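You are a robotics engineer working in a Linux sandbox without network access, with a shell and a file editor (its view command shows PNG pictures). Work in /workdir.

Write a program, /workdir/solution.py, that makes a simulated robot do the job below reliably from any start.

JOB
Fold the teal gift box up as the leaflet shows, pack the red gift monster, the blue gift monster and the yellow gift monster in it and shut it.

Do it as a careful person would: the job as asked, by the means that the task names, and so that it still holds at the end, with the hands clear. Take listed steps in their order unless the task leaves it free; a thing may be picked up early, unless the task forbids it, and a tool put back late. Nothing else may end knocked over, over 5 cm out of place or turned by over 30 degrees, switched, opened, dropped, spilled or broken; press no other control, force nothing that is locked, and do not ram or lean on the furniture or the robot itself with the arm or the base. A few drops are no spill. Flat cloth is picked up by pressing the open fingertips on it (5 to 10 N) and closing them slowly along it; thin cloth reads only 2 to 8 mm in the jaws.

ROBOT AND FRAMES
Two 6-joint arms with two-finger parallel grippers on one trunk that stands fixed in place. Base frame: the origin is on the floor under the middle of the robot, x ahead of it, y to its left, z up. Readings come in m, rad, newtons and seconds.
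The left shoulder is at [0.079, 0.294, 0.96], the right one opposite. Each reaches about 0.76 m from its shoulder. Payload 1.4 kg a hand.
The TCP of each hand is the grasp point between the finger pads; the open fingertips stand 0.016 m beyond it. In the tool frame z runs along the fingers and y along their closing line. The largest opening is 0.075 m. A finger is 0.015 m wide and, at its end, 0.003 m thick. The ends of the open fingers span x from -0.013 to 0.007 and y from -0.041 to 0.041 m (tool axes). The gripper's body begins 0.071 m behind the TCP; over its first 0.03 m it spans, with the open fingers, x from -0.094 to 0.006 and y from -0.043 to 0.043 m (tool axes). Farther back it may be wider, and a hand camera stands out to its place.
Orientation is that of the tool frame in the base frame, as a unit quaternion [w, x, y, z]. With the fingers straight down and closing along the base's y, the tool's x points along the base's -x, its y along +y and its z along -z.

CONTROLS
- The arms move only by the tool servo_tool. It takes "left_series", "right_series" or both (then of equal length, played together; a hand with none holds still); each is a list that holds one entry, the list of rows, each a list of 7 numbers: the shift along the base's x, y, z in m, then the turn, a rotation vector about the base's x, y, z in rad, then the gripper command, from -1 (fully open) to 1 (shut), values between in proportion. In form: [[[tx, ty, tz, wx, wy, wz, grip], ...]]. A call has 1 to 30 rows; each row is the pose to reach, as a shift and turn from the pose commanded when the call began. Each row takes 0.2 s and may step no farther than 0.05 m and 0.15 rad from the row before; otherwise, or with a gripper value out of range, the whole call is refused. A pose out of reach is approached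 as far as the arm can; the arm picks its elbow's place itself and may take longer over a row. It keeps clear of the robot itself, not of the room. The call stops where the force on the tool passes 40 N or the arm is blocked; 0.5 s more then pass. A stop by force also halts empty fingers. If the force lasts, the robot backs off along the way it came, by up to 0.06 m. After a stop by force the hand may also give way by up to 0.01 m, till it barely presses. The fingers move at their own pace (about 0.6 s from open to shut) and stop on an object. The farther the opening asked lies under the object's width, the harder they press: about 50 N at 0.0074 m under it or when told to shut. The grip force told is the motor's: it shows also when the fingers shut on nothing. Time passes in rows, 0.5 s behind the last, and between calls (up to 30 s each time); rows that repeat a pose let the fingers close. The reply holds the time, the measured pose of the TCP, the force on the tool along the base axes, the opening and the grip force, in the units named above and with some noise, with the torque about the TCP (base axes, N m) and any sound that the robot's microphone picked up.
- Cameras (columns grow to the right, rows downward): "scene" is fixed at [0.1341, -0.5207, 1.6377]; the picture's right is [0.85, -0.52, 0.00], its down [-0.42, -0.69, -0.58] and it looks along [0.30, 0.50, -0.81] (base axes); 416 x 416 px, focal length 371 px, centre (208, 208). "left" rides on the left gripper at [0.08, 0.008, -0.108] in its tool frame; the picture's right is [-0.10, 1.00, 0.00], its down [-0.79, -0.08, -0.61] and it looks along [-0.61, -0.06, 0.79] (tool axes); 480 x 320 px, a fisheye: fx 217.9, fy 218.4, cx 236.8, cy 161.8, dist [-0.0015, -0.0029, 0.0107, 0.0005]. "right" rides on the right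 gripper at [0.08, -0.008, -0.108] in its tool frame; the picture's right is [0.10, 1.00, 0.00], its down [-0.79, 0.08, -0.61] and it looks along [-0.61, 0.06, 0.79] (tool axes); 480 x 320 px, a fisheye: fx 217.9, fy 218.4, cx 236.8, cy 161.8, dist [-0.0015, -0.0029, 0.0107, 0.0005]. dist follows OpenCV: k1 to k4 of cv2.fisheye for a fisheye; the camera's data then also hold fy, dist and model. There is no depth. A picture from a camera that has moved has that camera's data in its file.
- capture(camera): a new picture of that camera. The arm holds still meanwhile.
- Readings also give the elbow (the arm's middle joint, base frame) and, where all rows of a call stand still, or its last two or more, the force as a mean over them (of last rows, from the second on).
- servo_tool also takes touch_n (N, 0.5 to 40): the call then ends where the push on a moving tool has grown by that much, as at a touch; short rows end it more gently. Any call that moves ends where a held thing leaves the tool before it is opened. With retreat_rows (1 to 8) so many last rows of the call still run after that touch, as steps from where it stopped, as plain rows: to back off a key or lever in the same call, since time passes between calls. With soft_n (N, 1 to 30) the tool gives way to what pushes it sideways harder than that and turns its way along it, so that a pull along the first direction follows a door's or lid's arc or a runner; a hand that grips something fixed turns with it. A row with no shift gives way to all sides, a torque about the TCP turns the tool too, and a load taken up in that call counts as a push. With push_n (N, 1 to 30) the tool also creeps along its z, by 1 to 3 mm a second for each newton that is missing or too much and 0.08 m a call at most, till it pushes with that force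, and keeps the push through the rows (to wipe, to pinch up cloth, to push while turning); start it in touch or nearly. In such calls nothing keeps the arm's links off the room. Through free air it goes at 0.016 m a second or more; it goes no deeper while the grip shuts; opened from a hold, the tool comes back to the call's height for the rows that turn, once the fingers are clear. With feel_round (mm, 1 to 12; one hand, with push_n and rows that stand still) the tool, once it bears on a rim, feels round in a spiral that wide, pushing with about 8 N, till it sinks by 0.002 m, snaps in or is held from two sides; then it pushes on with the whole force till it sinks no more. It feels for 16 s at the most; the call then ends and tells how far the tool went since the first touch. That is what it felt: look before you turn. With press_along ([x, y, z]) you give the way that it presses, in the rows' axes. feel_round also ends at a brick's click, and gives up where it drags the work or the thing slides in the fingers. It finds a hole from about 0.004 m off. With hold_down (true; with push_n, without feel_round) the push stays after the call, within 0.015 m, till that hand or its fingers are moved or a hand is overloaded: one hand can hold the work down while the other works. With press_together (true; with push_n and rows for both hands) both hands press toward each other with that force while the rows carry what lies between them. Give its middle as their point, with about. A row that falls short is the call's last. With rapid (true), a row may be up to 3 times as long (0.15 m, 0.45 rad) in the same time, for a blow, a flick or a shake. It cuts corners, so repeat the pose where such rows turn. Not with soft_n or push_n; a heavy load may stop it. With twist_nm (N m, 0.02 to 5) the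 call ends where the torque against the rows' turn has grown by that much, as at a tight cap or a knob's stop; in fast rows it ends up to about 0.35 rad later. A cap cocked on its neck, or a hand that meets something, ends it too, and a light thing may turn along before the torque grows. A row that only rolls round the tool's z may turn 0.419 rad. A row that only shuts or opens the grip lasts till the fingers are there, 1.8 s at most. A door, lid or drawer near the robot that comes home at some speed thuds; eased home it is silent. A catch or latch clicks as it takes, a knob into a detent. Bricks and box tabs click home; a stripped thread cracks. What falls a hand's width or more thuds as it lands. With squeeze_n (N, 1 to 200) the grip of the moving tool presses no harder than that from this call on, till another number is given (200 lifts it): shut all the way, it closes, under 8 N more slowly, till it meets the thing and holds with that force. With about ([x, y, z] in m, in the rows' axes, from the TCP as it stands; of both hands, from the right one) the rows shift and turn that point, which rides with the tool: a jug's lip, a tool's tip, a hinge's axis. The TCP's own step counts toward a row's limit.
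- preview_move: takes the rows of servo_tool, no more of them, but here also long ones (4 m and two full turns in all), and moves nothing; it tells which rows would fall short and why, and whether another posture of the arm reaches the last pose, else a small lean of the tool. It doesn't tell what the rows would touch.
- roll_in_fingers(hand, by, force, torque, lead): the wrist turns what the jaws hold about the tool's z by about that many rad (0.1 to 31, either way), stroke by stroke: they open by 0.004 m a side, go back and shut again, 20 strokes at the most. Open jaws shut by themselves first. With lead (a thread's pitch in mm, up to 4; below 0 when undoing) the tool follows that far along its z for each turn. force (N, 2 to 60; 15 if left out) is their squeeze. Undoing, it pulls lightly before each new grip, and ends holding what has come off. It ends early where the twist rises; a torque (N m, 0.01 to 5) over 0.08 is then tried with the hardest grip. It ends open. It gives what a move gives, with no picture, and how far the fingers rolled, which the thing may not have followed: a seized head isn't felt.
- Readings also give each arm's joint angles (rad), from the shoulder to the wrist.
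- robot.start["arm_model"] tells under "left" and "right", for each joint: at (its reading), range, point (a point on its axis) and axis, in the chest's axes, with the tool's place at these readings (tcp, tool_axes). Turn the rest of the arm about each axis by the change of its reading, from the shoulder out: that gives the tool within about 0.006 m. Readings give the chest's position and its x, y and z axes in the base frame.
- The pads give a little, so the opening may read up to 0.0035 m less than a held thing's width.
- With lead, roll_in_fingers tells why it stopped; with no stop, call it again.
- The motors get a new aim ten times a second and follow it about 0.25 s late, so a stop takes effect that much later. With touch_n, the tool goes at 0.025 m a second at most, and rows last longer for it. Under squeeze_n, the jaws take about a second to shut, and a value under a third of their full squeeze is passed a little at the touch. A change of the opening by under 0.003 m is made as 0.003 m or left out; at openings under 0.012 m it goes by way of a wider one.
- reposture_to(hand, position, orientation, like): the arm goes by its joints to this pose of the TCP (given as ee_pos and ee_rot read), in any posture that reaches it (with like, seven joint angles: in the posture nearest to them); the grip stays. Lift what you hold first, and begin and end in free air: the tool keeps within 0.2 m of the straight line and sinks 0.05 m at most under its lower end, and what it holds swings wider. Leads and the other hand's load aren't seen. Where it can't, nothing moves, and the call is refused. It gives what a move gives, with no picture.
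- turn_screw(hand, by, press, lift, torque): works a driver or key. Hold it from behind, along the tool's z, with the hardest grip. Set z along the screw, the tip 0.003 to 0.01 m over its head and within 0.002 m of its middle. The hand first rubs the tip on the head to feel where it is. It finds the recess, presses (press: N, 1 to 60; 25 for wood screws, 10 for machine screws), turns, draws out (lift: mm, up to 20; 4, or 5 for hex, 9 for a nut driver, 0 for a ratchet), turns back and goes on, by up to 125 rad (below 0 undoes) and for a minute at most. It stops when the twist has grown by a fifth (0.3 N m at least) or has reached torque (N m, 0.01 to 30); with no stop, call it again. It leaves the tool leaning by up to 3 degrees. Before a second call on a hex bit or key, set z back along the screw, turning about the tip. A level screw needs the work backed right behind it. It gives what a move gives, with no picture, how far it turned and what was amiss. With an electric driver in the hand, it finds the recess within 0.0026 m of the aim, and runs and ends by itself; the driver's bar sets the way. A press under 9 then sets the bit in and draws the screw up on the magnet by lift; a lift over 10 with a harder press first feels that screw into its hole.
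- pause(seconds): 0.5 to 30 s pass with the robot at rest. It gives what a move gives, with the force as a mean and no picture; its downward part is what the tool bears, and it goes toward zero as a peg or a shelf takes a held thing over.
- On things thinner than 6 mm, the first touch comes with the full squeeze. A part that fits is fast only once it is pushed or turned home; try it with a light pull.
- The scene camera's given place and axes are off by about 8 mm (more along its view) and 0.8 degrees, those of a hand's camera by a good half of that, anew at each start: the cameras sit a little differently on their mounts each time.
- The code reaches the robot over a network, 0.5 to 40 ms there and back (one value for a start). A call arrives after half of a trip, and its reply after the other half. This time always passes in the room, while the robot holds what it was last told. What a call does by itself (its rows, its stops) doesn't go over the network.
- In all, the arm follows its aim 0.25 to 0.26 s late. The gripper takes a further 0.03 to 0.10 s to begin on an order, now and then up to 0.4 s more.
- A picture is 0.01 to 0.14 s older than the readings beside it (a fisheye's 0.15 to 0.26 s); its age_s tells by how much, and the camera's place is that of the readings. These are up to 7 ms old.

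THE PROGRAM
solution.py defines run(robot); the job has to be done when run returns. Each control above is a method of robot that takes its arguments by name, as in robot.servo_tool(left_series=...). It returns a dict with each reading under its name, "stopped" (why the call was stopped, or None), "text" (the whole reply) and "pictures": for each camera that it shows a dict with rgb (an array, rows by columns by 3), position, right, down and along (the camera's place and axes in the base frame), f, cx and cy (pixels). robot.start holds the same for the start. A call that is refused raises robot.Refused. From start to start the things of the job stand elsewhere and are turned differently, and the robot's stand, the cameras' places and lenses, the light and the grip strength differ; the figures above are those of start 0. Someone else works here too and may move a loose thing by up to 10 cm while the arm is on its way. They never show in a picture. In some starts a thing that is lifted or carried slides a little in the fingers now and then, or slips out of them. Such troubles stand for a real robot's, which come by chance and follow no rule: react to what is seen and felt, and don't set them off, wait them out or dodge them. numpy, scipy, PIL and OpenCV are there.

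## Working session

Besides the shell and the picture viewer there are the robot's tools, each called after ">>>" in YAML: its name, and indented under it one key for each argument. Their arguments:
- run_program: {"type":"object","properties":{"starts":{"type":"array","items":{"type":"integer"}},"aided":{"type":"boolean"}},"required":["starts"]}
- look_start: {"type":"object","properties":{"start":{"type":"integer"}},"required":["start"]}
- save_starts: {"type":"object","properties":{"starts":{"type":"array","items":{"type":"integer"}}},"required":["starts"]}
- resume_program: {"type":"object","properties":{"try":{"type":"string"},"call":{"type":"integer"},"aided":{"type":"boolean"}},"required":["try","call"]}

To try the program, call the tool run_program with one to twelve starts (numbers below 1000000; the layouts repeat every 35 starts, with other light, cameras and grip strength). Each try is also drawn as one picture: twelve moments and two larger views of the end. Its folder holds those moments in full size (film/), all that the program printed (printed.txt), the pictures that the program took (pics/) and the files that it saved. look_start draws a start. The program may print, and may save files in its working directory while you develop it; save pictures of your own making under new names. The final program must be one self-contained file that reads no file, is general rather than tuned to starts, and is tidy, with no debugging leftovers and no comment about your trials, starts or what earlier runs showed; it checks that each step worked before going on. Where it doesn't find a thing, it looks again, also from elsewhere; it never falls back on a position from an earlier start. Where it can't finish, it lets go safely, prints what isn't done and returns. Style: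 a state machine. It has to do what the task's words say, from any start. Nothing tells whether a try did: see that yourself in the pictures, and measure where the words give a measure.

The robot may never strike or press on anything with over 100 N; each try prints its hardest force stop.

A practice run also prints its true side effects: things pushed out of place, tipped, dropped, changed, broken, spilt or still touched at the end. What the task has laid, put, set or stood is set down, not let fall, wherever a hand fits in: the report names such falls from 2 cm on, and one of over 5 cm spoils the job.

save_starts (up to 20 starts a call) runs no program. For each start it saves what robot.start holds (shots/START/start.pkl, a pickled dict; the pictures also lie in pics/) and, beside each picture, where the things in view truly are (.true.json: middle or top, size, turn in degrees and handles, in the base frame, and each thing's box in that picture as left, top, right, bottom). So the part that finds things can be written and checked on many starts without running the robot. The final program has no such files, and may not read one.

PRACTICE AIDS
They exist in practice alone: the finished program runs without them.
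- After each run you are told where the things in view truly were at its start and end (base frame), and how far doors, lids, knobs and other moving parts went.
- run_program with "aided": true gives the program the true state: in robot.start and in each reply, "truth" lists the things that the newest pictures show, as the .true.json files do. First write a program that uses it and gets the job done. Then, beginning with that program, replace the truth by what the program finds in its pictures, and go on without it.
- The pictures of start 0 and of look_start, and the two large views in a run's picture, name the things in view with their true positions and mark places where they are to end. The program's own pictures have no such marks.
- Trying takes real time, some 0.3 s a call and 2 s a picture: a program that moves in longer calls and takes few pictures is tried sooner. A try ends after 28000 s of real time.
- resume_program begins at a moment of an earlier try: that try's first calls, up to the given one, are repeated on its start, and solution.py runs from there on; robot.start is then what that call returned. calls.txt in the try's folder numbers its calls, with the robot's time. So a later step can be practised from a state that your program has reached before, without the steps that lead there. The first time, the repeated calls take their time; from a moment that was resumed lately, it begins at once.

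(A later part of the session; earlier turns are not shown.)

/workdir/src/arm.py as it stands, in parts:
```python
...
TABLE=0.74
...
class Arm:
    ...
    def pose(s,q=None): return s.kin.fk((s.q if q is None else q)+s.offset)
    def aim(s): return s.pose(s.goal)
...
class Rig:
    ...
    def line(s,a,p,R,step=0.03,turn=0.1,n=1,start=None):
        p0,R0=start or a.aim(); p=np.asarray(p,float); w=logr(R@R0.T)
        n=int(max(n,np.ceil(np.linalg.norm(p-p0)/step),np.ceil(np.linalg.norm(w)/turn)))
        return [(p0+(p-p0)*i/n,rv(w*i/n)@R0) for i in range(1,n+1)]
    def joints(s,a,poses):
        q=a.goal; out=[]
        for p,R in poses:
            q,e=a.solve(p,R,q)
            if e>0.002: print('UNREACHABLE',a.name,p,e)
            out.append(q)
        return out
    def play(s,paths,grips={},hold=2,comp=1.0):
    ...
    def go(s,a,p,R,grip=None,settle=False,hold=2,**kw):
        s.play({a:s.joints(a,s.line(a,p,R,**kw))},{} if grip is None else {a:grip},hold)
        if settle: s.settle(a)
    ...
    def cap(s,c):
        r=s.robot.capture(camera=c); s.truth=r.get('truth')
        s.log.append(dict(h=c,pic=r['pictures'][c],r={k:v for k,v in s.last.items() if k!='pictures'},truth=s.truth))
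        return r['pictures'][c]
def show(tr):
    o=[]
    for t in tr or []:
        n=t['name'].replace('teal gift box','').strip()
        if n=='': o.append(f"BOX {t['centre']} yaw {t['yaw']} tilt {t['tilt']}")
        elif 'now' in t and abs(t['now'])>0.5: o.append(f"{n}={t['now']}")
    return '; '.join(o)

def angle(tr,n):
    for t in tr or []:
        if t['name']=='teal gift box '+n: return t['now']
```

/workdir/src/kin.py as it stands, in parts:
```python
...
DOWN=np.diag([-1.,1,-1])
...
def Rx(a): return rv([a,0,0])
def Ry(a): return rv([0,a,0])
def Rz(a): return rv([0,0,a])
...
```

```bash
cd /workdir; cat runs/011_start13/printed.txt runs/01[12]_start48/printed.txt
```

```text
press right tip [62.6 -6.5 -0.9] F [ 2.5  1.6 22.5] | 0.0
===== 0.06 8 0
down left tip [-156.    -7.2   -1.1] F [-0.8 -0.1  8.5] | 0.0
in left tip [-151.   -7.   -0.] F [-5.3 -2.5  6.5] | 0.0
push left tip [-136.2   -5.6    0.2] F [-8.7 -2.2  5.4] | -0.0
arc 0 r 48.6 th 1.6 left tip [-135.8   -5.9    1.6] F [-6.   4.1 -1.8] | 0.1
arc 3 r 48.6 th 1.6 left tip [-135.8   -5.9    1.6] F [-6.5  2.  -1.6] | 0.1
arc 6 r 48.4 th 2.0 left tip [-135.6   -5.7    2. ] F [-6.3  1.6 -1.7] | 0.3
arc 10 r 48.1 th 5.1 left tip [-135.2   -5.7    4.5] F [-7.1  0.4 -2.7] | 3.2
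arc 15 r 48.3 th 6.3 left tip [-135.3   -5.8    5.6] F [-8.8  0.7 -2.2] | 4.1
arc 20 r 48.6 th 7.7 left tip [-135.4   -5.4    6.7] F [-7.9  1.4 -4.1] | 5.7
arc 25 r 48.4 th 10.4 left tip [-134.8   -5.7    9. ] F [-8.2  0.4 -3.3] | 7.8
arc 30 r 48.8 th 12.6 left tip [-134.9   -6.    10.9] F [-7.7 -0.1 -4.5] | 10.4
arc 36 r 28.4 th 73.7 left tip [-95.2   0.1  27.5] F [ 1.8  0.1 -2. ] | -0.0
off left tip [-125.6   -3.7   70.1] F [ 0.4 -0.7 -1.1] | -0.0
===== 0.06 8 0.5
down left tip [-153.7   -9.9   -0.8] F [0.3 0.8 9.3] | 0.0
in left tip [-150.3  -10.2   -0.4] F [-4.3 -2.9  6.1] | 0.0
push left tip [-136.8   -9.1   -0.5] F [-8.5 -3.3  4.9] | -0.0
arc 0 r 47.7 th 2.1 left tip [-135.4   -8.9    1.2] F [-6.7  4.2 -0.3] | -0.0
arc 3 r 48.3 th 3.5 left tip [-136.    -8.8    2.4] F [-9.3 -2.7  0.7] | 2.2
arc 6 r 48.2 th 3.2 left tip [-135.9   -9.4    2.2] F [-10.2  -1.9   0.4] | 2.5
arc 10 r 47.9 th 6.9 left tip [-135.3   -9.1    5.3] F [-10.8  -2.    1.2] | 5.9
arc 15 r 48.5 th 10.0 left tip [-135.6   -9.7    7.9] F [-10.5  -2.7   0.8] | 9.5
arc 20 r 22.4 th 32.6 left tip [-106.7   -2.8   11.6] F [-1.8 -1.6  1.2] | -0.0
off left tip [-129.6   -2.6   69.4] F [ 0.6 -0.2 -1.5] | -0.0
Sat Dec 26 09:28:27 2026
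press right tip [62.1 -5.7  0.5] F [ 4.2 -4.  24. ] | 0.0
===== 0.03 8 0.4
down left tip [-156.7   -7.4    4.4] F [-3.4 -0.5  9.6] | 0.1
in left tip [-155.3   -7.7    6.1] F [-6.8 -1.7  9.1] | 0.1
push left tip [-131.7   -4.8    2.4] F [-9.  -2.8  4.9] | 0.0
arc 0 r 47.7 th 2.5 left tip [-130.4   -4.1    4.5] F [-8.3  0.3 -0.4] | 0.2
arc 3 r 48.3 th 4.5 left tip [-130.9   -4.4    6.2] F [-9.5 -2.8  0.4] | 3.5
arc 6 r 48.0 th 5.9 left tip [-130.5   -5.     7.4] F [-10.2  -2.7   1.2] | 4.6
arc 10 r 48.1 th 8.2 left tip [-130.3   -5.3    9.2] F [-11.2  -2.2   1. ] | 7.3
arc 15 r 48.2 th 11.1 left tip [-130.1   -5.2   11.7] F [-9.8 -2.7  1.5] | 10.6
arc 20 r 22.2 th 38.5 left tip [-100.1    2.6   16.2] F [-1.8 -0.9  0.9] | -0.0
off left tip [-129.    -2.5   69.5] F [-0.2 -0.8 -1.5] | -0.0
===== 0.03 12 0.4
down left tip [-155.2   -6.4    3.9] F [-1.7 -0.8  9.2] | 0.1
in left tip [-154.2   -6.8    5.8] F [-7.3 -2.5  7.7] | 0.1
push left tip [-130.2   -4.5    2.7] F [-13.6  -1.9   6.3] | 0.2
arc 0 r 47.1 th 4.2 left tip [-128.2   -3.4    6.1] F [-13.3  -0.6  -2.2] | 1.8
arc 3 r 48.1 th 4.5 left tip [-129.2   -4.4    6.5] F [-14.7  -2.5   0.6] | 3.7
arc 6 r 47.8 th 6.2 left tip [-128.8   -4.4    7.8] F [-14.   -3.4   1. ] | 5.4
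arc 10 r 48.1 th 8.3 left tip [-128.8   -4.5    9.7] F [-14.6  -3.4   1.7] | 7.8
arc 15 r 48.2 th 11.3 left tip [-128.5   -4.6   12.2] F [-14.9  -3.    2.4] | 10.8
arc 20 r 47.9 th 14.2 left tip [-127.7   -4.7   14.4] F [-14.7  -4.1   3.5] | 14.1
arc 25 r 23.7 th 145.6 left tip [-61.7   8.   16.1] F [-1.7 -1.9  1. ] | 0.0
off left tip [-129.2   -3.1   69.3] F [-0.1 -0.7 -2. ] | 0.0
Sat Dec 26 09:28:26 2026
```

```bash
cd /workdir; cat > src/exp6.py <<'EOF'
import os,time,sys
def run(robot):
    st=int(os.getcwd().split('start')[-1]); sys.stdout=open('out.txt','w',buffering=1)
    g=Rig(robot); L,R=g.L,g.R
    if st==13:
        L.offset=np.array([-11.4,10.9,-1.6,4.2,2.1,-11.])*1e-3
        R.offset=np.array([-21.9,13.9,-5.9,12.2,-31.7,14.2])*1e-3
    bx=[t for t in robot.start['truth'] if t['name']=='teal gift box'][0]
    o=np.array([*bx['centre'][:2],TABLE-0.004]); B=Rz(np.radians(bx['yaw']))
    W=lambda x,y,z: o+B@np.array([x,y,z])/1000
    D=B@Rz(np.pi/2)@DOWN   # tool x towards the box's front, tool y towards its left
    def tip(a,pt,Rr,local): return pt-Rr@np.array(local)
    def at(a,local):
        p,Rr=a.pose(); return B.T@(p+Rr@np.array(local)-o)*1e3
    def cz(n):
        for t in g.last['truth']:
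            if t['name']=='teal gift box'+n: return round((t['centre'][2]-TABLE)*1e3),t.get('tilt')
    def rep(tag,a,local=(0,0,0.016)):
        print(tag,a.name[0],at(a,local).round(1),'F',(B.T@a.force).round(1),'|',angle(g.last.get('truth'),'left side'),cz(' left side'),cz(''))
    side=lambda: angle(g.last['truth'],'left side') or 0
    Rh=B@Ry(0.45)@B.T@D
    low=(-0.001,0.0375,0.016)
    Rs=D
    g.play({L:g.joints(L,g.line(L,tip(L,W(-155,0,50),Rs,low),Rs)),R:g.joints(R,g.line(R,tip(R,W(60,0,40),Rh,(0,0,0.016)),Rh))},{R:1},hold=0)
    g.go(R,tip(R,W(60,0,3),Rh,(0,0,0.016)),Rh,1,step=0.01,hold=0)
    R.push=np.array([0,0,-18]); g.play({R:[]}); rep(f'press',R)
    F=8
    for t0,t1 in ([(0,0.5),(0,-0.5)] if st==13 else [(-0.3,0.35),(0.3,-0.35)]):
        print('=====',t0,t1)
        O=lambda tw,ti: B@Ry(-ti)@Rx(tw)@B.T@D
        Rs=O(t0,0.03)
        g.go(L,tip(L,W(-155,0,25),Rs,low),Rs,step=0.02,hold=0)
        L.push=B@[0,0,-2]
        g.go(L,tip(L,W(-152,0,0),Rs,low),Rs,step=0.012,hold=0)
        g.go(L,tip(L,W(-138,0,0),Rs,low),Rs,n=2,hold=0)
        L.push=B@[F,0,-2]; g.play({L:[]},hold=0); rep('push',L,low)
        c=at(L,low); L.push=B@[F,0,1]
        g.go(L,tip(L,W(*(c+[0,0,7])),Rs,low),Rs,hold=0,n=3); rep('lift',L,low)
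        for k in (0.5,1):
            Rs=O(t0+(t1-t0)*k,0.03); g.go(L,tip(L,W(*(c+[0,0,7])),Rs,low),Rs,hold=0,turn=0.06); rep('twist',L,low)
        for k in (0.2,0.4,0.6,0.8):
            Rs=O(t1,k); L.push=B@[F*(1-k),0,1.5]; g.go(L,tip(L,W(*(c+[4*k,0,7])),Rs,low),Rs,hold=0,turn=0.06); rep('tilt',L,low)
        L.push=np.zeros(3)
        g.go(L,tip(L,W(*(c+[12,0,7])),Rs,low),Rs,hold=0,n=2); rep('in',L,low)
        if side()>4: break
    g.cap('right')
    if side()>4:
      g.go(R,tip(R,W(60,0,15),Rh,(0,0,0.016)),Rh,hold=0); R.push=np.zeros(3)
      g.go(R,tip(R,W(60,0,15),Rh,(0,0,0.016)),Rh,hold=0)
      g.go(R,tip(R,W(-20,0,15),Rh,(0,0,0.016)),Rh,hold=0)
      g.go(R,tip(R,W(-20,0,3),Rh,(0,0,0.016)),Rh,hold=0)
      R.push=np.array([0,0,-18]); g.play({R:[]}); rep(f'press',R)
      Rs=O(0,0.8)
      g.go(L,tip(L,W(-120,0,5),Rs,low),Rs,step=0.015); rep(f'back',L,low)
      for x,z in ((-115,16),(-105,25),(-88,32),(-72,34),(-60,28),(-50,20)):
        g.go(L,tip(L,W(x,0,z),Rs,low),Rs,step=0.008); rep(f'fold {x} {z}',L,low)
        g.go(L,tip(L,W(-126,0,4),Rs,low),Rs,step=0.02); rep(f'back',L,low)
      r=robot.pause(seconds=5); print(show(r.get('truth')))
      g.cap('right')
    pickle.dump(g.log,open('log.pkl','wb'))
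EOF
cat src/kin.py src/arm.py src/exp6.py > solution.py
```

```text
(no output)
```

>>> run_program:
  starts: [13,48]
  aided: true

```text
start 13: the program ran to its end; ended at 36 s after 28 calls; force stops 0; side effects: gift pack is still touched; gift pack left side is still touched; picture: runs/012_start13/film.png
truly, at the start (base frame, m): teal gift box middle [0.441, 0.059, 0.741], turned -70.0 degrees; gift monster middle [0.573, -0.158, 0.76], turned -166.0 degrees; teal gift box inside top [0.442, 0.059, 0.743], turned -70.0 degrees; gift monster middle [0.593, -0.237, 0.759], turned -166.0 degrees; gift monster middle [0.613, -0.314, 0.76], turned -166.0 degrees; teal gift box inner wall middle [0.296, 0.005, 0.741], turned to -0.0 degrees (shut 90.0, open 0.0); teal gift box wall top middle [0.322, 0.015, 0.741], turned to -0.0 degrees (shut 90.0, open 0.0); teal gift box left front ear middle [0.308, 0.131, 0.741], turned to -0.0 degrees (shut 90.0, open 0.0); teal gift box front wall middle [0.348, 0.025, 0.741], turned to -0.0 degrees (shut 90.0, open 0.0); teal gift box right front ear middle [0.386, -0.082, 0.741], turned to -0.0 degrees (shut 90.0, open 0.0); teal gift box left side middle [0.401, 0.165, 0.741], turned to 0.0 degrees (shut 90.0, open 0.0); teal gift box right side middle [0.48, -0.048, 0.741], turned to 0.0 degrees (shut 90.0, open 0.0); gift tray middle [0.593, -0.236, 0.745], turned -166.0 degrees; teal gift box left back ear middle [0.494, 0.199, 0.741], turned to 0.0 degrees (shut 90.0, open 0.0); teal gift box back wall middle [0.533, 0.093, 0.741], turned to -0.0 degrees (shut 90.0, open 0.0); teal gift box right back ear middle [0.572, -0.014, 0.741], turned to 0.0 degrees (shut 90.0, open 0.0)
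truly, at the end (base frame, m): teal gift box middle [0.441, 0.059, 0.741], turned -70.0 degrees; gift monster middle [0.573, -0.158, 0.76], turned -166.0 degrees; teal gift box inside top [0.442, 0.059, 0.743], turned -70.0 degrees; gift monster middle [0.593, -0.237, 0.759], turned -166.0 degrees; gift monster middle [0.613, -0.314, 0.76], turned -166.0 degrees; teal gift box left side middle [0.401, 0.165, 0.742], turned to 1.0 degrees (shut 90.0, open 0.0); teal gift box right side middle [0.48, -0.048, 0.741], turned to 0.1 degrees (shut 90.0, open 0.0); teal gift box left back ear middle [0.494, 0.199, 0.742], turned to 0.1 degrees (shut 90.0, open 0.0); teal gift box right front ear middle [0.386, -0.082, 0.742], turned to 0.0 degrees (shut 90.0, open 0.0); teal gift box right back ear middle [0.572, -0.014, 0.742], turned to 0.1 degrees (shut 90.0, open 0.0); teal gift box left front ear middle [0.308, 0.131, 0.742], turned to 0.0 degrees (shut 90.0, open 0.0); teal gift box front wall middle [0.348, 0.025, 0.742], turned to 0.0 degrees (shut 90.0, open 0.0); teal gift box back wall middle [0.533, 0.093, 0.741], turned to 0.1 degrees (shut 90.0, open 0.0); teal gift box wall top middle [0.322, 0.015, 0.742], turned to -0.0 degrees (shut 90.0, open 0.0); teal gift box inner wall middle [0.296, 0.005, 0.742], turned to -0.0 degrees (shut 90.0, open 0.0); teal gift box left lid wing middle [0.588, 0.223, 0.742], turned to -0.0 degrees (shut 90.0, open 0.0)
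truly, parts that move: teal gift box inner wall turns from 90 (shut) to 0 (open) degrees: -0 at the start, -0 to -0 on the way, -0 at the end; teal gift box wall top turns from 90 (shut) to 0 (open) degrees: -0 at the start, -0 to -0 on the way, -0 at the end; teal gift box left front ear turns from 90 (shut) to 0 (open) degrees: -0 at the start, -0 to -0 on the way, 0 at the end; teal gift box front wall turns from 90 (shut) to 0 (open) degrees: -0 at the start, -0 to -0 on the way, 0 at the end; teal gift box right front ear turns from 90 (shut) to 0 (open) degrees: -0 at the start, -0 to -0 on the way, 0 at the end; teal gift box left side turns from 90 (shut) to 0 (open) degrees: 0 at the start, 0 to 6 on the way, 1 at the end; teal gift box right side turns from 90 (shut) to 0 (open) degrees: 0 at the start, 0 to 0.1 on the way, 0.1 at the end; teal gift box left back ear turns from 90 (shut) to 0 (open) degrees: 0 at the start, 0 to 0.1 on the way, 0.1 at the end

start 48: the program ran to its end; ended at 37 s after 28 calls; force stops 0; side effects: gift pack is still touched; picture: runs/012_start48/film.png
truly, at the start (base frame, m): teal gift box middle [0.441, 0.059, 0.741], turned -70.0 degrees; gift monster middle [0.573, -0.158, 0.76], turned -166.0 degrees; teal gift box inside top [0.442, 0.059, 0.743], turned -70.0 degrees; gift monster middle [0.593, -0.237, 0.759], turned -166.0 degrees; gift monster middle [0.613, -0.314, 0.76], turned -166.0 degrees; teal gift box inner wall middle [0.296, 0.005, 0.741], turned to -0.0 degrees (shut 90.0, open 0.0); teal gift box wall top middle [0.322, 0.015, 0.741], turned to -0.0 degrees (shut 90.0, open 0.0); teal gift box front wall middle [0.348, 0.025, 0.741], turned to -0.0 degrees (shut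 90.0, open 0.0); teal gift box left front ear middle [0.308, 0.131, 0.741], turned to -0.0 degrees (shut 90.0, open 0.0); teal gift box right front ear middle [0.386, -0.082, 0.741], turned to -0.0 degrees (shut 90.0, open 0.0); teal gift box left side middle [0.401, 0.165, 0.741], turned to 0.0 degrees (shut 90.0, open 0.0); teal gift box right side middle [0.48, -0.048, 0.741], turned to 0.0 degrees (shut 90.0, open 0.0); teal gift box back wall middle [0.533, 0.093, 0.741], turned to -0.0 degrees (shut 90.0, open 0.0); gift tray middle [0.593, -0.236, 0.745], turned -166.0 degrees; teal gift box left back ear middle [0.494, 0.199, 0.741], turned to 0.0 degrees (shut 90.0, open 0.0); teal gift box right back ear middle [0.572, -0.014, 0.741], turned to 0.0 degrees (shut 90.0, open 0.0)
truly, at the end (base frame, m): teal gift box middle [0.441, 0.059, 0.741], turned -70.0 degrees; gift monster middle [0.573, -0.158, 0.76], turned -166.0 degrees; teal gift box inside top [0.442, 0.06, 0.743], turned -70.0 degrees; gift monster middle [0.593, -0.237, 0.759], turned -166.0 degrees; gift monster middle [0.613, -0.314, 0.76], turned -166.0 degrees; teal gift box right side middle [0.48, -0.048, 0.741], turned to 0.1 degrees (shut 90.0, open 0.0); teal gift box left side middle [0.402, 0.166, 0.742], turned to -0.0 degrees (shut 90.0, open 0.0); teal gift box left back ear middle [0.494, 0.2, 0.742], turned to 0.1 degrees (shut 90.0, open 0.0); teal gift box right front ear middle [0.386, -0.082, 0.742], turned to 0.0 degrees (shut 90.0, open 0.0); teal gift box right back ear middle [0.572, -0.013, 0.742], turned to 0.1 degrees (shut 90.0, open 0.0); teal gift box left front ear middle [0.308, 0.131, 0.742], turned to 0.0 degrees (shut 90.0, open 0.0); teal gift box front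 wall middle [0.348, 0.025, 0.742], turned to 0.0 degrees (shut 90.0, open 0.0); teal gift box back wall middle [0.534, 0.093, 0.741], turned to 0.1 degrees (shut 90.0, open 0.0); teal gift box wall top middle [0.322, 0.015, 0.742], turned to -0.0 degrees (shut 90.0, open 0.0); teal gift box inner wall middle [0.296, 0.006, 0.742], turned to -0.0 degrees (shut 90.0, open 0.0); teal gift box left lid wing middle [0.589, 0.223, 0.742], turned to -0.0 degrees (shut 90.0, open 0.0)
truly, parts that move: teal gift box inner wall turns from 90 (shut) to 0 (open) degrees: -0 at the start, -0 to -0 on the way, -0 at the end; teal gift box wall top turns from 90 (shut) to 0 (open) degrees: -0 at the start, -0 to -0 on the way, -0 at the end; teal gift box front wall turns from 90 (shut) to 0 (open) degrees: -0 at the start, -0 to -0 on the way, 0 at the end; teal gift box left front ear turns from 90 (shut) to 0 (open) degrees: -0 at the start, -0 to -0 on the way, 0 at the end; teal gift box right front ear turns from 90 (shut) to 0 (open) degrees: -0 at the start, -0 to -0 on the way, 0 at the end; teal gift box left side turns from 90 (shut) to 0 (open) degrees: 0 at the start, 0 to 5.7 on the way, -0 at the end; teal gift box right side turns from 90 (shut) to 0 (open) degrees: 0 at the start, 0 to 0.1 on the way, 0.1 at the end; teal gift box back wall turns from 90 (shut) to 0 (open) degrees: -0 at the start, -0 to 0.1 on the way, 0.1 at the end
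```

```bash
cd /workdir; cat runs/012_start13/out.txt runs/012_start48/out.txt
```

```text
press r [63.8 -6.  -1.1] F [ 1.5  1.9 22.3] | 0.0 (2, None) (1, 0)
===== 0 0.5
push l [-136.4   -5.1    0.6] F [-9.4 -2.7  3.1] | 0.0 (1, None) (1, 0)
lift l [-135.1   -4.6    7.5] F [-5.7  4.8 -2. ] | 6.0 (4, None) (1, 0)
twist l [-81.7  10.5  18.6] F [ 1.2  2.2 -0.5] | 0.5 (2, None) (1, 0)
twist l [-78.4   7.8  21.3] F [ 1.5  2.9 -2.2] | 0.5 (2, None) (1, 0)
tilt l [-88.6   7.5  26. ] F [ 2.8  0.7 -0.9] | 0.5 (2, None) (1, 0)
tilt l [-104.7    1.4   20.6] F [ 2.5  0.5 -1.1] | 0.5 (2, None) (1, 0)
tilt l [-114.9    0.4   20.5] F [ 0.4 -0.   2.4] | 0.5 (2, None) (1, 0)
tilt l [-125.6   -3.2   13.9] F [ 1.1 -0.4  1.9] | 0.5 (2, None) (1, 0)
in l [-121.8    1.    12. ] F [-1.5 -0.4  1.5] | 0.5 (2, None) (1, 0)
===== 0 -0.5
push l [-136.7   -0.2    0.8] F [-9.  -1.2  4.7] | 0.1 (2, None) (1, 0)
lift l [-135.7    1.1    5.6] F [-7.2 -0.4 -3.4] | 3.1 (3, None) (1, 0)
twist l [-137.    -0.1    6. ] F [-9.9 -2.8 -0.8] | 4.0 (3, None) (1, 0)
twist l [-139.4   -2.     6.4] F [-10.5  -4.7   1.5] | 2.4 (3, None) (1, 0)
tilt l [-138.7   -1.1    7.8] F [-3.7  5.6 -1.1] | 3.1 (3, None) (1, 0)
tilt l [-139.5   -0.5    7.4] F [-3.5  4.9 -1.9] | 2.3 (2, None) (1, 0)
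tilt l [-141.1   -1.5    6.4] F [-3.8  3.2 -1.8] | 1.9 (2, None) (1, 0)
tilt l [-142.4   -3.3    4.9] F [-3.9 -0.1  1.7] | 1.2 (2, None) (1, 0)
in l [-141.4   -3.4    5.2] F [-7.1 -4.8  4.6] | 1.0 (2, None) (1, 0)
press r [62.1 -5.9  0.6] F [ 3.4  1.5 24.2] | 0.0 (2, None) (1, 0)
===== -0.3 0.35
push l [-132.8   -4.3    4.1] F [-9.2 -2.7  5.5] | -0.0 (2, None) (1, 0)
lift l [-130.9   -3.6   11.3] F [-5.9  3.7 -2.7] | 5.7 (4, None) (1, 0)
twist l [-84.2  11.6  21.4] F [ 1.8  2.9 -1.2] | 0.6 (2, None) (1, 0)
twist l [-77.1   9.8  23.6] F [ 1.9  2.8 -1.3] | 0.6 (2, None) (1, 0)
tilt l [-89.1   7.3  25.3] F [ 2.9  2.  -1.4] | 0.6 (2, None) (1, 0)
tilt l [-102.7    2.6   23.6] F [ 1.1  1.9 -2.3] | 0.6 (2, None) (1, 0)
tilt l [-115.4   -2.8   18.6] F [1.5 0.7 0.7] | 0.6 (2, None) (1, 0)
tilt l [-124.4   -4.9   16.2] F [ 0.7 -0.4  0.9] | 0.6 (2, None) (1, 0)
in l [-120.     2.4   14.5] F [-2.1 -1.5  1.6] | 0.5 (2, None) (1, 0)
===== 0.3 -0.35
push l [-130.3    1.1    6.6] F [-9.4 -3.4  6.9] | -0.0 (1, None) (1, 0)
lift l [-129.3    2.2   11.7] F [-7.5 -0.6 -2.9] | 3.7 (3, None) (1, 0)
twist l [-76.6  14.3  20.2] F [-2.2 -3.2 -0.5] | -0.0 (2, None) (1, 0)
twist l [-84.7   6.5  13.6] F [-2.8 -4.7  0.4] | -0.0 (2, None) (1, 0)
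tilt l [-96.8   2.   20. ] F [ 1.7  2.8 -1.7] | -0.0 (2, None) (1, 0)
tilt l [-105.3    1.7   21.6] F [ 2.4  3.5 -1.3] | -0.0 (2, None) (1, 0)
tilt l [-114.4    0.9   20.2] F [ 2.   4.  -0.8] | -0.0 (2, None) (1, 0)
tilt l [-121.4   -3.1   18.3] F [ 1.3 -0.4  1. ] | -0.0 (2, None) (1, 0)
in l [-116.3   -0.2   14.4] F [-1.1 -3.3  1.9] | -0.0 (2, None) (1, 0)
```

```bash
cd /workdir; cat > src/exp7.py <<'EOF'
import os,time,sys
def run(robot):
    st=int(os.getcwd().split('start')[-1]); sys.stdout=open('out.txt','w',buffering=1)
    g=Rig(robot); L,R=g.L,g.R
    if st==13:
        L.offset=np.array([-11.4,10.9,-1.6,4.2,2.1,-11.])*1e-3
        R.offset=np.array([-21.9,13.9,-5.9,12.2,-31.7,14.2])*1e-3
    bx=[t for t in robot.start['truth'] if t['name']=='teal gift box'][0]
    o=np.array([*bx['centre'][:2],TABLE-0.004]); B=Rz(np.radians(bx['yaw']))
    W=lambda x,y,z: o+B@np.array([x,y,z])/1000
    D=B@Rz(np.pi/2)@DOWN   # tool x towards the box's front, tool y towards its left
    def tip(a,pt,Rr,local): return pt-Rr@np.array(local)
    def at(a,local):
        p,Rr=a.pose(); return B.T@(p+Rr@np.array(local)-o)*1e3
    A=lambda n: angle(g.last['truth'],n)
    def rep(tag,a,local=(0,0,0.016)):
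        print(tag,a.name[0],at(a,local).round(1),'F',(B.T@a.force).round(1),'|',A('left side'),A('left back ear'))
    Rh=B@Ry(0.45)@B.T@D
    low=(-0.001,0.0375,0.016)
    Rs=D
    g.play({L:g.joints(L,g.line(L,tip(L,W(-155,0,50),Rs,low),Rs)),R:g.joints(R,g.line(R,tip(R,W(20,0,40),Rh,(0,0,0.016)),Rh))},{R:1},hold=0)
    g.go(R,tip(R,W(20,0,3),Rh,(0,0,0.016)),Rh,1,step=0.01,hold=0)
    R.push=np.array([0,0,-18]); g.play({R:[]})
    if st==13:
      F=6
      for ti in (-0.25,-0.1,0.05,0.2):
        Rs=B@Ry(-ti)@B.T@D
        g.go(L,tip(L,W(-155,0,25),Rs,low),Rs,step=0.02,hold=0)
        L.push=B@[0,0,-2]
        g.go(L,tip(L,W(-150,0,0),Rs,low),Rs,step=0.012,hold=0)
        g.go(L,tip(L,W(-138,0,0),Rs,low),Rs,n=2,hold=0)
        L.push=B@[F,0,-2]; g.play({L:[]},hold=0); rep(f'tilt {ti} push',L,low)
        c=at(L,low); L.push=B@[F,0,0]; seq=[]
        for z in range(3,40,3):
            g.go(L,tip(L,W(*(c+[0,0,z])),Rs,low),Rs,hold=0); seq.append((float(at(L,low)[2].round(1)),A('left side')))
            if at(L,low)[0]>c[0]+10: break
        print(seq); L.push=np.zeros(3)
    else:
        F=5; Rs=B@Rz(-np.pi/2)@B.T@D
        print('tool y in box',B.T@Rs[:,1])
        g.go(L,tip(L,W(-110,145,30),Rs,low),Rs,step=0.03,hold=0)
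        # the wing lies beyond the back ear, so go for the ear's outer corner
        Rs=B@Rz(-np.pi/2+0.0)@B.T@D
        L.push=B@[0,0,-2]
        g.go(L,tip(L,W(-126,140,3),Rs,low),Rs,step=0.012,hold=0); rep('down',L,low)
        g.go(L,tip(L,W(-126,127,3),Rs,low),Rs,n=2,hold=0)
        L.push=B@[0,-F,-2]; g.play({L:[]},hold=0); rep('push',L,low)
        c=at(L,low)-[0,56,0]; th=0
        for i in range(20):
            d=at(L,low)-c; now=max(np.arctan2(d[2],d[1]),0); th=min(th+0.08,now+0.2)
            rad=np.array([0,np.cos(now),np.sin(now)]); tan=np.array([0,-np.sin(now),np.cos(now)])
            L.push=B@(-F*rad+1.0*tan); Rs=B@Rx(0.7*now)@Rz(-np.pi/2)@B.T@D
            g.go(L,tip(L,W(*(c+56*np.array([0,np.cos(th),np.sin(th)]))),Rs,low),Rs,hold=0,n=1); d=at(L,low)-c
            rep(f'arc {np.degrees(th):.0f} r {np.hypot(d[1],d[2]):.1f} th {np.degrees(np.arctan2(d[2],d[1])):.1f}',L,low)
            if np.hypot(d[1],d[2])<46 or now>1.1: break
        L.push=np.zeros(3); g.play({L:[]},hold=0)
        g.go(L,tip(L,W(-126,130,80),Rs,low),Rs,step=0.015); rep(f'off',L,low)
    g.cap('right')
    pickle.dump(g.log,open('log.pkl','wb'))
EOF
cat src/kin.py src/arm.py src/exp7.py > solution.py
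```

```text
(no output)
```

>>> run_program:
  starts: [13,48]
  aided: true

```text
start 13: the program ran to its end; ended at 30 s after 31 calls; force stops 0; side effects: gift pack is still touched; picture: runs/013_start13/film.png
truly, at the start (base frame, m): teal gift box middle [0.441, 0.059, 0.741], turned -70.0 degrees; gift monster middle [0.573, -0.158, 0.76], turned -166.0 degrees; teal gift box inside top [0.442, 0.059, 0.743], turned -70.0 degrees; gift monster middle [0.593, -0.237, 0.759], turned -166.0 degrees; gift monster middle [0.613, -0.314, 0.76], turned -166.0 degrees; teal gift box inner wall middle [0.296, 0.005, 0.741], turned to -0.0 degrees (shut 90.0, open 0.0); teal gift box wall top middle [0.322, 0.015, 0.741], turned to -0.0 degrees (shut 90.0, open 0.0); teal gift box left front ear middle [0.308, 0.131, 0.741], turned to -0.0 degrees (shut 90.0, open 0.0); teal gift box front wall middle [0.348, 0.025, 0.741], turned to -0.0 degrees (shut 90.0, open 0.0); teal gift box right front ear middle [0.386, -0.082, 0.741], turned to -0.0 degrees (shut 90.0, open 0.0); teal gift box left side middle [0.401, 0.165, 0.741], turned to 0.0 degrees (shut 90.0, open 0.0); teal gift box right side middle [0.48, -0.048, 0.741], turned to 0.0 degrees (shut 90.0, open 0.0); gift tray middle [0.593, -0.236, 0.745], turned -166.0 degrees; teal gift box left back ear middle [0.494, 0.199, 0.741], turned to 0.0 degrees (shut 90.0, open 0.0); teal gift box back wall middle [0.533, 0.093, 0.741], turned to -0.0 degrees (shut 90.0, open 0.0); teal gift box right back ear middle [0.572, -0.014, 0.741], turned to 0.0 degrees (shut 90.0, open 0.0)
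truly, at the end (base frame, m): teal gift box middle [0.441, 0.059, 0.741], turned -70.0 degrees; gift monster middle [0.573, -0.158, 0.76], turned -166.0 degrees; teal gift box inside top [0.442, 0.059, 0.743], turned -70.0 degrees; gift monster middle [0.613, -0.314, 0.76], turned -166.0 degrees; teal gift box left side middle [0.401, 0.165, 0.742], turned to 1.4 degrees (shut 90.0, open 0.0); teal gift box right side middle [0.48, -0.048, 0.741], turned to 0.1 degrees (shut 90.0, open 0.0); teal gift box front wall middle [0.348, 0.025, 0.741], turned to 0.0 degrees (shut 90.0, open 0.0); teal gift box left front ear middle [0.308, 0.131, 0.742], turned to -0.0 degrees (shut 90.0, open 0.0); teal gift box back wall middle [0.533, 0.093, 0.741], turned to 0.1 degrees (shut 90.0, open 0.0); teal gift box left back ear middle [0.494, 0.199, 0.742], turned to 0.1 degrees (shut 90.0, open 0.0); teal gift box wall top middle [0.322, 0.015, 0.742], turned to -0.0 degrees (shut 90.0, open 0.0); teal gift box right front ear middle [0.386, -0.082, 0.742], turned to -0.0 degrees (shut 90.0, open 0.0); teal gift box right back ear middle [0.572, -0.014, 0.742], turned to 0.1 degrees (shut 90.0, open 0.0); teal gift box inner wall middle [0.296, 0.006, 0.742], turned to -0.0 degrees (shut 90.0, open 0.0); teal gift box lid middle [0.621, 0.125, 0.742], turned to -0.0 degrees (shut 90.0, open 0.0); teal gift box left lid wing middle [0.588, 0.223, 0.742], turned to -0.0 degrees (shut 90.0, open 0.0)
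truly, parts that move: teal gift box inner wall turns from 90 (shut) to 0 (open) degrees: -0 at the start, -0 to -0 on the way, -0 at the end; teal gift box wall top turns from 90 (shut) to 0 (open) degrees: -0 at the start, -0 to -0 on the way, -0 at the end; teal gift box left front ear turns from 90 (shut) to 0 (open) degrees: -0 at the start, -0 to -0 on the way, -0 at the end; teal gift box front wall turns from 90 (shut) to 0 (open) degrees: -0 at the start, -0 to -0 on the way, 0 at the end; teal gift box right front ear turns from 90 (shut) to 0 (open) degrees: -0 at the start, -0 to -0 on the way, -0 at the end; teal gift box left side turns from 90 (shut) to 0 (open) degrees: 0 at the start, 0 to 5.6 on the way, 1.4 at the end; teal gift box right side turns from 90 (shut) to 0 (open) degrees: 0 at the start, 0 to 0.1 on the way, 0.1 at the end; teal gift box left back ear turns from 90 (shut) to 0 (open) degrees: 0 at the start, 0 to 0.1 on the way, 0.1 at the end

start 48: the program ran to its end; ended at 17 s after 12 calls; force stops 0; side effects: gift pack is still touched; picture: runs/013_start48/film.png
truly, at the start (base frame, m): teal gift box middle [0.441, 0.059, 0.741], turned -70.0 degrees; gift monster middle [0.573, -0.158, 0.76], turned -166.0 degrees; teal gift box inside top [0.442, 0.059, 0.743], turned -70.0 degrees; gift monster middle [0.593, -0.237, 0.759], turned -166.0 degrees; gift monster middle [0.613, -0.314, 0.76], turned -166.0 degrees; teal gift box inner wall middle [0.296, 0.005, 0.741], turned to -0.0 degrees (shut 90.0, open 0.0); teal gift box wall top middle [0.322, 0.015, 0.741], turned to -0.0 degrees (shut 90.0, open 0.0); teal gift box front wall middle [0.348, 0.025, 0.741], turned to -0.0 degrees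 (shut 90.0, open 0.0); teal gift box left front ear middle [0.308, 0.131, 0.741], turned to -0.0 degrees (shut 90.0, open 0.0); teal gift box right front ear middle [0.386, -0.082, 0.741], turned to -0.0 degrees (shut 90.0, open 0.0); teal gift box left side middle [0.401, 0.165, 0.741], turned to 0.0 degrees (shut 90.0, open 0.0); teal gift box right side middle [0.48, -0.048, 0.741], turned to 0.0 degrees (shut 90.0, open 0.0); teal gift box back wall middle [0.533, 0.093, 0.741], turned to -0.0 degrees (shut 90.0, open 0.0); gift tray middle [0.593, -0.236, 0.745], turned -166.0 degrees; teal gift box left back ear middle [0.494, 0.199, 0.741], turned to 0.0 degrees (shut 90.0, open 0.0); teal gift box right back ear middle [0.572, -0.014, 0.741], turned to 0.0 degrees (shut 90.0, open 0.0)
truly, at the end (base frame, m): teal gift box middle [0.44, 0.059, 0.741], turned -69.0 degrees; gift monster middle [0.573, -0.158, 0.76], turned -166.0 degrees; teal gift box inside top [0.442, 0.06, 0.743], turned -69.0 degrees; teal gift box right side middle [0.48, -0.047, 0.741], turned to 0.1 degrees (shut 90.0, open 0.0); teal gift box left back ear middle [0.492, 0.2, 0.741], turned to 0.0 degrees (shut 90.0, open 0.0); teal gift box front wall middle [0.348, 0.024, 0.742], turned to 0.0 degrees (shut 90.0, open 0.0); teal gift box back wall middle [0.532, 0.094, 0.741], turned to 0.1 degrees (shut 90.0, open 0.0); teal gift box right front ear middle [0.386, -0.082, 0.742], turned to 0.0 degrees (shut 90.0, open 0.0); teal gift box left side middle [0.4, 0.165, 0.741], turned to 0.0 degrees (shut 90.0, open 0.0); teal gift box wall top middle [0.321, 0.014, 0.742], turned to -0.0 degrees (shut 90.0, open 0.0); teal gift box right back ear middle [0.572, -0.012, 0.742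], turned to 0.1 degrees (shut 90.0, open 0.0); teal gift box left lid wing middle [0.586, 0.224, 0.742], turned to -0.0 degrees (shut 90.0, open 0.0); teal gift box inner wall middle [0.296, 0.005, 0.742], turned to -0.0 degrees (shut 90.0, open 0.0); teal gift box left front ear middle [0.306, 0.13, 0.742], turned to 0.0 degrees (shut 90.0, open 0.0); teal gift box lid middle [0.62, 0.127, 0.742], turned to -0.0 degrees (shut 90.0, open 0.0); teal gift box right lid wing middle [0.659, 0.031, 0.741], turned to 0.0 degrees (shut 90.0, open 0.0)
truly, parts that move: teal gift box inner wall turns from 90 (shut) to 0 (open) degrees: -0 at the start, -0 to -0 on the way, -0 at the end; teal gift box wall top turns from 90 (shut) to 0 (open) degrees: -0 at the start, -0 to -0 on the way, -0 at the end; teal gift box front wall turns from 90 (shut) to 0 (open) degrees: -0 at the start, -0 to -0 on the way, 0 at the end; teal gift box left front ear turns from 90 (shut) to 0 (open) degrees: -0 at the start, -0 to -0 on the way, 0 at the end; teal gift box right front ear turns from 90 (shut) to 0 (open) degrees: -0 at the start, -0 to -0 on the way, 0 at the end; teal gift box left side turns from 90 (shut) to 0 (open) degrees: 0 at the start, 0 to 0 on the way, 0 at the end; teal gift box right side turns from 90 (shut) to 0 (open) degrees: 0 at the start, 0 to 0.1 on the way, 0.1 at the end; teal gift box back wall turns from 90 (shut) to 0 (open) degrees: -0 at the start, -0 to 0.1 on the way, 0.1 at the end
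```

```bash
cd /workdir; cat runs/013_start13/out.txt runs/013_start48/out.txt
```

```text
tilt -0.25 push l [-150.3    2.2   23. ] F [-10.3  -0.3  12.8] | 0.1 0.1
[(24.6, 0.1)]
tilt -0.1 push l [-134.6   -1.8    9. ] F [-7.4 -2.1  5.7] | 0.1 0.1
[(9.1, 0.1)]
tilt 0.05 push l [-137.4   -3.6   -0.5] F [-7.9 -2.2  3.7] | 0.1 0.1
[(1.2, 0.3), (2.9, 1.7), (4.7, 3.2), (6.6, 5.6), (11.0, 4.3), (20.0, 0.0)]
tilt 0.2 push l [-147.4   -9.5    0.3] F [-7.4 -1.3  5.5] | 0.0 0.1
[(3.5, 1.2), (3.9, 1.1), (12.7, 1.4)]
tool y in box [-0.  1.  0.]
down l [-122.6  132.1    4.6] F [3.1 3.2 2.1] | 0.0 0.0
push l [-121.7  122.2    5.4] F [2.3 6.1 3.7] | -0.0 0.1
arc 5 r 55.0 th 2.6 l [-121.3  121.2    8. ] F [ 2.1  7.5 -0.9] | 0.0 1.9
arc 9 r 34.8 th 4.8 l [-127.8  100.9    8.3] F [ 2.9  3.3 -0.9] | 0.0 0.0
off l [-123.9  128.8   78.9] F [ 0.7 -0.7 -1.7] | 0.0 0.0
```

```bash
cd /workdir; cat tmp/fit0.py | head -70; cat > src/exp8.py <<'EOF'
import os,time,sys
def run(robot):
    st=int(os.getcwd().split('start')[-1]); sys.stdout=open('out.txt','w',buffering=1)
    g=Rig(robot); L,R=g.L,g.R
    if st==13:
        L.offset=np.array([-11.4,10.9,-1.6,4.2,2.1,-11.])*1e-3
        R.offset=np.array([-21.9,13.9,-5.9,12.2,-31.7,14.2])*1e-3
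    bx=[t for t in robot.start['truth'] if t['name']=='teal gift box'][0]
    o=np.array([*bx['centre'][:2],TABLE-0.004]); B=Rz(np.radians(bx['yaw']))
    W=lambda x,y,z: o+B@np.array([x,y,z])/1000
    D=B@Rz(np.pi/2)@DOWN   # tool x towards the box's front, tool y towards its left
    def tip(a,pt,Rr,local): return pt-Rr@np.array(local)
    def at(a,local):
        p,Rr=a.pose(); return B.T@(p+Rr@np.array(local)-o)*1e3
    def box():
        return [(t['centre'],t['yaw']) for t in g.last['truth'] if t['name']=='teal gift box']
    end=(0,0,0.016)
    if st==13:
        g.go(R,[0.35,-0.3,0.92],DOWN,hold=0)
        for pitch,roll in [(0,0.1),(0.2,0.1),(0.4,0.1),(0.6,0.1),(0.8,0.1),(-0.2,0.1),(-0.4,0.1),(-0.6,0.1),(0,0.3),(0,0.6),(0,0.9),(0,1.1),(0,1.25)]:
            Rs=B@Ry(-roll)@B.T@D@Ry(pitch); low=(-0.001,0.0375,0.016)
            g.go(L,tip(L,W(-160,0,25),Rs,low),Rs,hold=0)
            L.push=np.array([0,0,-4.]); g.go(L,tip(L,W(-160,0,-2),Rs,low),Rs,step=0.012,hold=4)
            print(pitch,roll,at(L,low).round(1),L.force); g.cap('left'); L.push=np.zeros(3)
            g.go(L,tip(L,W(-160,0,25),Rs,low),Rs,hold=0)
    else:
        g.go(L,[0.38,0.04,0.90],Rz(0)@DOWN,hold=0)
        p,Rl=L.aim()
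        cam=p+Rl@np.array([0.08,0.008,-0.108]); look=Rl@np.array([-0.35,-0.6,0.75]); spot=cam+0.075*look
        Rr=Rx(0.9)@Rz(-np.pi/2)@DOWN
        for Rr in (Rx(1.0)@DOWN,Rx(1.0)@Rz(1.4)@DOWN):
            g.go(R,tip(R,spot+[0,-0.06,0],Rr,end),Rr,1,hold=0)
            g.go(R,tip(R,spot,Rr,end),Rr,1,hold=4); g.cap('left')
        g.go(R,tip(R,spot+[0,-0.1,0],Rr,end),Rr,1,hold=0)
        g.go(L,[0.35,0.25,0.92],DOWN,hold=0)
        for Rh in (B@Ry(0.1)@B.T@D,B@Ry(0.6)@B.T@D):
          for F in (4,10):
            g.go(R,tip(R,W(0,40,30),Rh,end),Rh,hold=0)
            R.push=np.array([0,0,-F]); g.go(R,tip(R,W(0,40,6),Rh,end),Rh,step=0.012,hold=0); print(at(R,end).round(1),box())
            g.go(R,tip(R,W(0,-10,6),Rh,end),Rh,step=0.008,hold=0); print(F,at(R,end).round(1),R.force,box())
            R.push=np.zeros(3); g.go(R,tip(R,W(0,-10,30),Rh,end),Rh,hold=0)
    pickle.dump(g.log,open('log.pkl','wb'))
EOF
cat src/kin.py src/arm.py src/exp8.py > solution.py
```

```text
import sys; sys.path[:0]=['/workdir','/workdir/src']
from dev import *
from kin import *
from scipy.ndimage import map_coordinates
from scipy.optimize import least_squares
half=np.array([(33,-176),(33,-179),(66,-179),(66,-176),(83,-176),(85.5,-130),(86,-123.5),None,(92,-129),(126,-129),(136,-109),(136.5,-71),(138,-71),(138,71),(136.5,71),(136,107),(126,127),(92.5,127),None,(86,129),(93,132),(104,142),(115,156),(125.5,175),(125.5,238),(84.5,254),(84.5,261),(79,261),(68,301),(0,301)],dtype=object)
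half=[(0,-176)]+list(half)
segs=[]
for a,b in zip(half,half[1:]):
    if a is None or b is None: continue
    a=np.array(a)/1000;b=np.array(b)/1000
    if np.linalg.norm(a-b)<0.008: continue
    segs.append((a,b)); segs.append((b*[-1,1],a*[-1,1]))
PT=[];NR=[];SID=[]
for i,(a,b) in enumerate(segs):
    L=np.linalg.norm(b-a); n=max(1,int((L-0.004)/0.005)); d=(b-a)/L
    for t in (np.arange(n)+.5)/n:
        PT.append(a+d*(0.002+t*(L-0.004))); NR.append([d[1],-d[0]]); SID.append(i//2)
PT=np.array(PT);NR=np.array(NR);SID=np.array(SID)
def cam_with(c,R,p):
    c=dict(c); c['right'],c['down'],c['along']=R.T; c['position']=p; return c
def camR(c): return Rot.from_matrix(np.array([c['right'],c['down'],c['along']]).T).as_matrix()
def edges(c,Rb,ob,rng,teal,ok):
    P=np.c_[PT,np.full(len(PT),0.003)]; N=np.c_[NR,np.zeros(len(NR))]
    cb=Rb.T@(c['position']-ob)
    P[:,2]=np.where(((cb-P)*N).sum(1)>0,0,0.0028)
    W=P@Rb.T+ob; uv=project(c,W)
    T=np.cross(N,[0,0,1])@Rb.T; t=project(c,W+1e-3*T)-uv; t/=np.linalg.norm(t,axis=1)[:,None]
    n=np.c_[t[:,1],-t[:,0]]; n*=np.sign(((project(c,W+1e-3*N@Rb.T)-uv)*n).sum(1))[:,None]
    s=np.arange(-rng-3,rng+3.01,0.5)
    S=uv[:,None]+s[None,:,None]*n[:,None]
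    v=map_coordinates(teal,[S[...,1]-.0,S[...,0]-.0],order=1,mode='nearest'); o=map_coordinates(ok,[S[...,1],S[...,0]],order=1,cval=0)
    g=(v[:,:-6]-v[:,6:]); sc=s[3:-3]
    k=np.argmax((g*np.exp(-0.5*(sc/rng)**2))[:,3:-3],1)+3; i=np.arange(len(k))
    w=np.stack([g[i,k+j] for j in range(-3,4)],1).clip(0); w=(w-0.5*w.max(1,keepdims=True)).clip(0)+1e-9
    off=sc[k]+0.5*(w*np.arange(-3,4)).sum(1)/w.sum(1)
    good=(g[i,k]>25)&(o[i,k+3]>.99)&(o[i,np.minimum(k+9,len(s)-1)]>.99)&(v[i,np.minimum(k+9,len(s)-1)]<-8)&(v[i,np.maximum(k-3,0)]>15)
    return P[good],(uv+off[:,None]*n)[good],n[good],np.nonzero(good)[0]
def fit(c,Rb,ob):
    f=c['rgb'].astype(np.float32); teal=cv2.GaussianBlur(0.5*(f[...,1]+f[...,2])-f[...,0],(0,0),0.6)
    ok=np.ones(teal.shape,np.float32); ok[:2]=0; ok[-2:]=0
    yy,xx=np.mgrid[:320,:480]; ok[np.hypot(xx-c['cx'],yy-c['cy'])>225]=0
    R=camR(c);p=c['position'].copy()
    for rng in (22,14,8,4,2.5,2.5):
        P,m,n,idx=edges(cam_with(c,R,p),Rb,ob,rng,teal,ok)
        W=P@Rb.T+ob
        def res(x):
            r=((project(cam_with(c,rv(x[:3])@R,p+x[3:]),W)-m)*n).sum(1)
            return np.r_[r,x[3:]*rng*10]
        o=least_squares(res,np.zeros(6),loss='cauchy',f_scale=rng/4,x_scale=[1,1,1,.2,.2,.2])
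        R=rv(o.x[:3])@R;p=p+o.x[3:]
    return R,p,P,m,n,idx,o
if __name__=='__main__':
  out=[]
  for run in ('006_start13',):
    s,log=pickle.load(open(f'runs/{run}/log.pkl','rb'))
    T={t['name']:t for t in s['truth']}; b=T['teal gift box']
    Rb=Rz(np.radians(b['yaw'])); ob=np.array(b['centre']); ob[2]=0.74
    ims=[]
    for l in log:
        if l['kind']!='pic' or l['h']=='scene': continue
        c=l['pic']; R,p,P,m,n,idx,o=fit(c,Rb,ob); h=l['h']
        R0=camR(c); dR=R@R0.T
        tcp=np.array(l['r'][h+'_ee_pos']); tt=p+dR@(tcp-c['position'])
        print(run,h,len(P),np.std(o.fun).round(2),'rot deg',np.degrees(logr(dR)).round(2),'cam mm',((p-c['position'])*1e3).round(1),'tcp mm',((tt-tcp)*1e3).round(1))
        im=c['rgb'].copy()
        for u in project(cam_with(c,R,p),P@Rb.T+ob): cv2.circle(im,tuple(np.round(u).astype(int)),1,(255,0,0),-1)
        ims.append(im); out.append(dict(run=run,l=l,R=R,p=p,P=P,m=m,n=n,idx=idx,Rb=Rb,ob=ob,res=o.fun[:-3]))
    save('tmp/a.png',np.vstack([np.hstack(ims[i*4:i*4+4]) for i in range(1,6)]))
  pickle.dump(out,open('tmp/fits.pkl','wb'))
```

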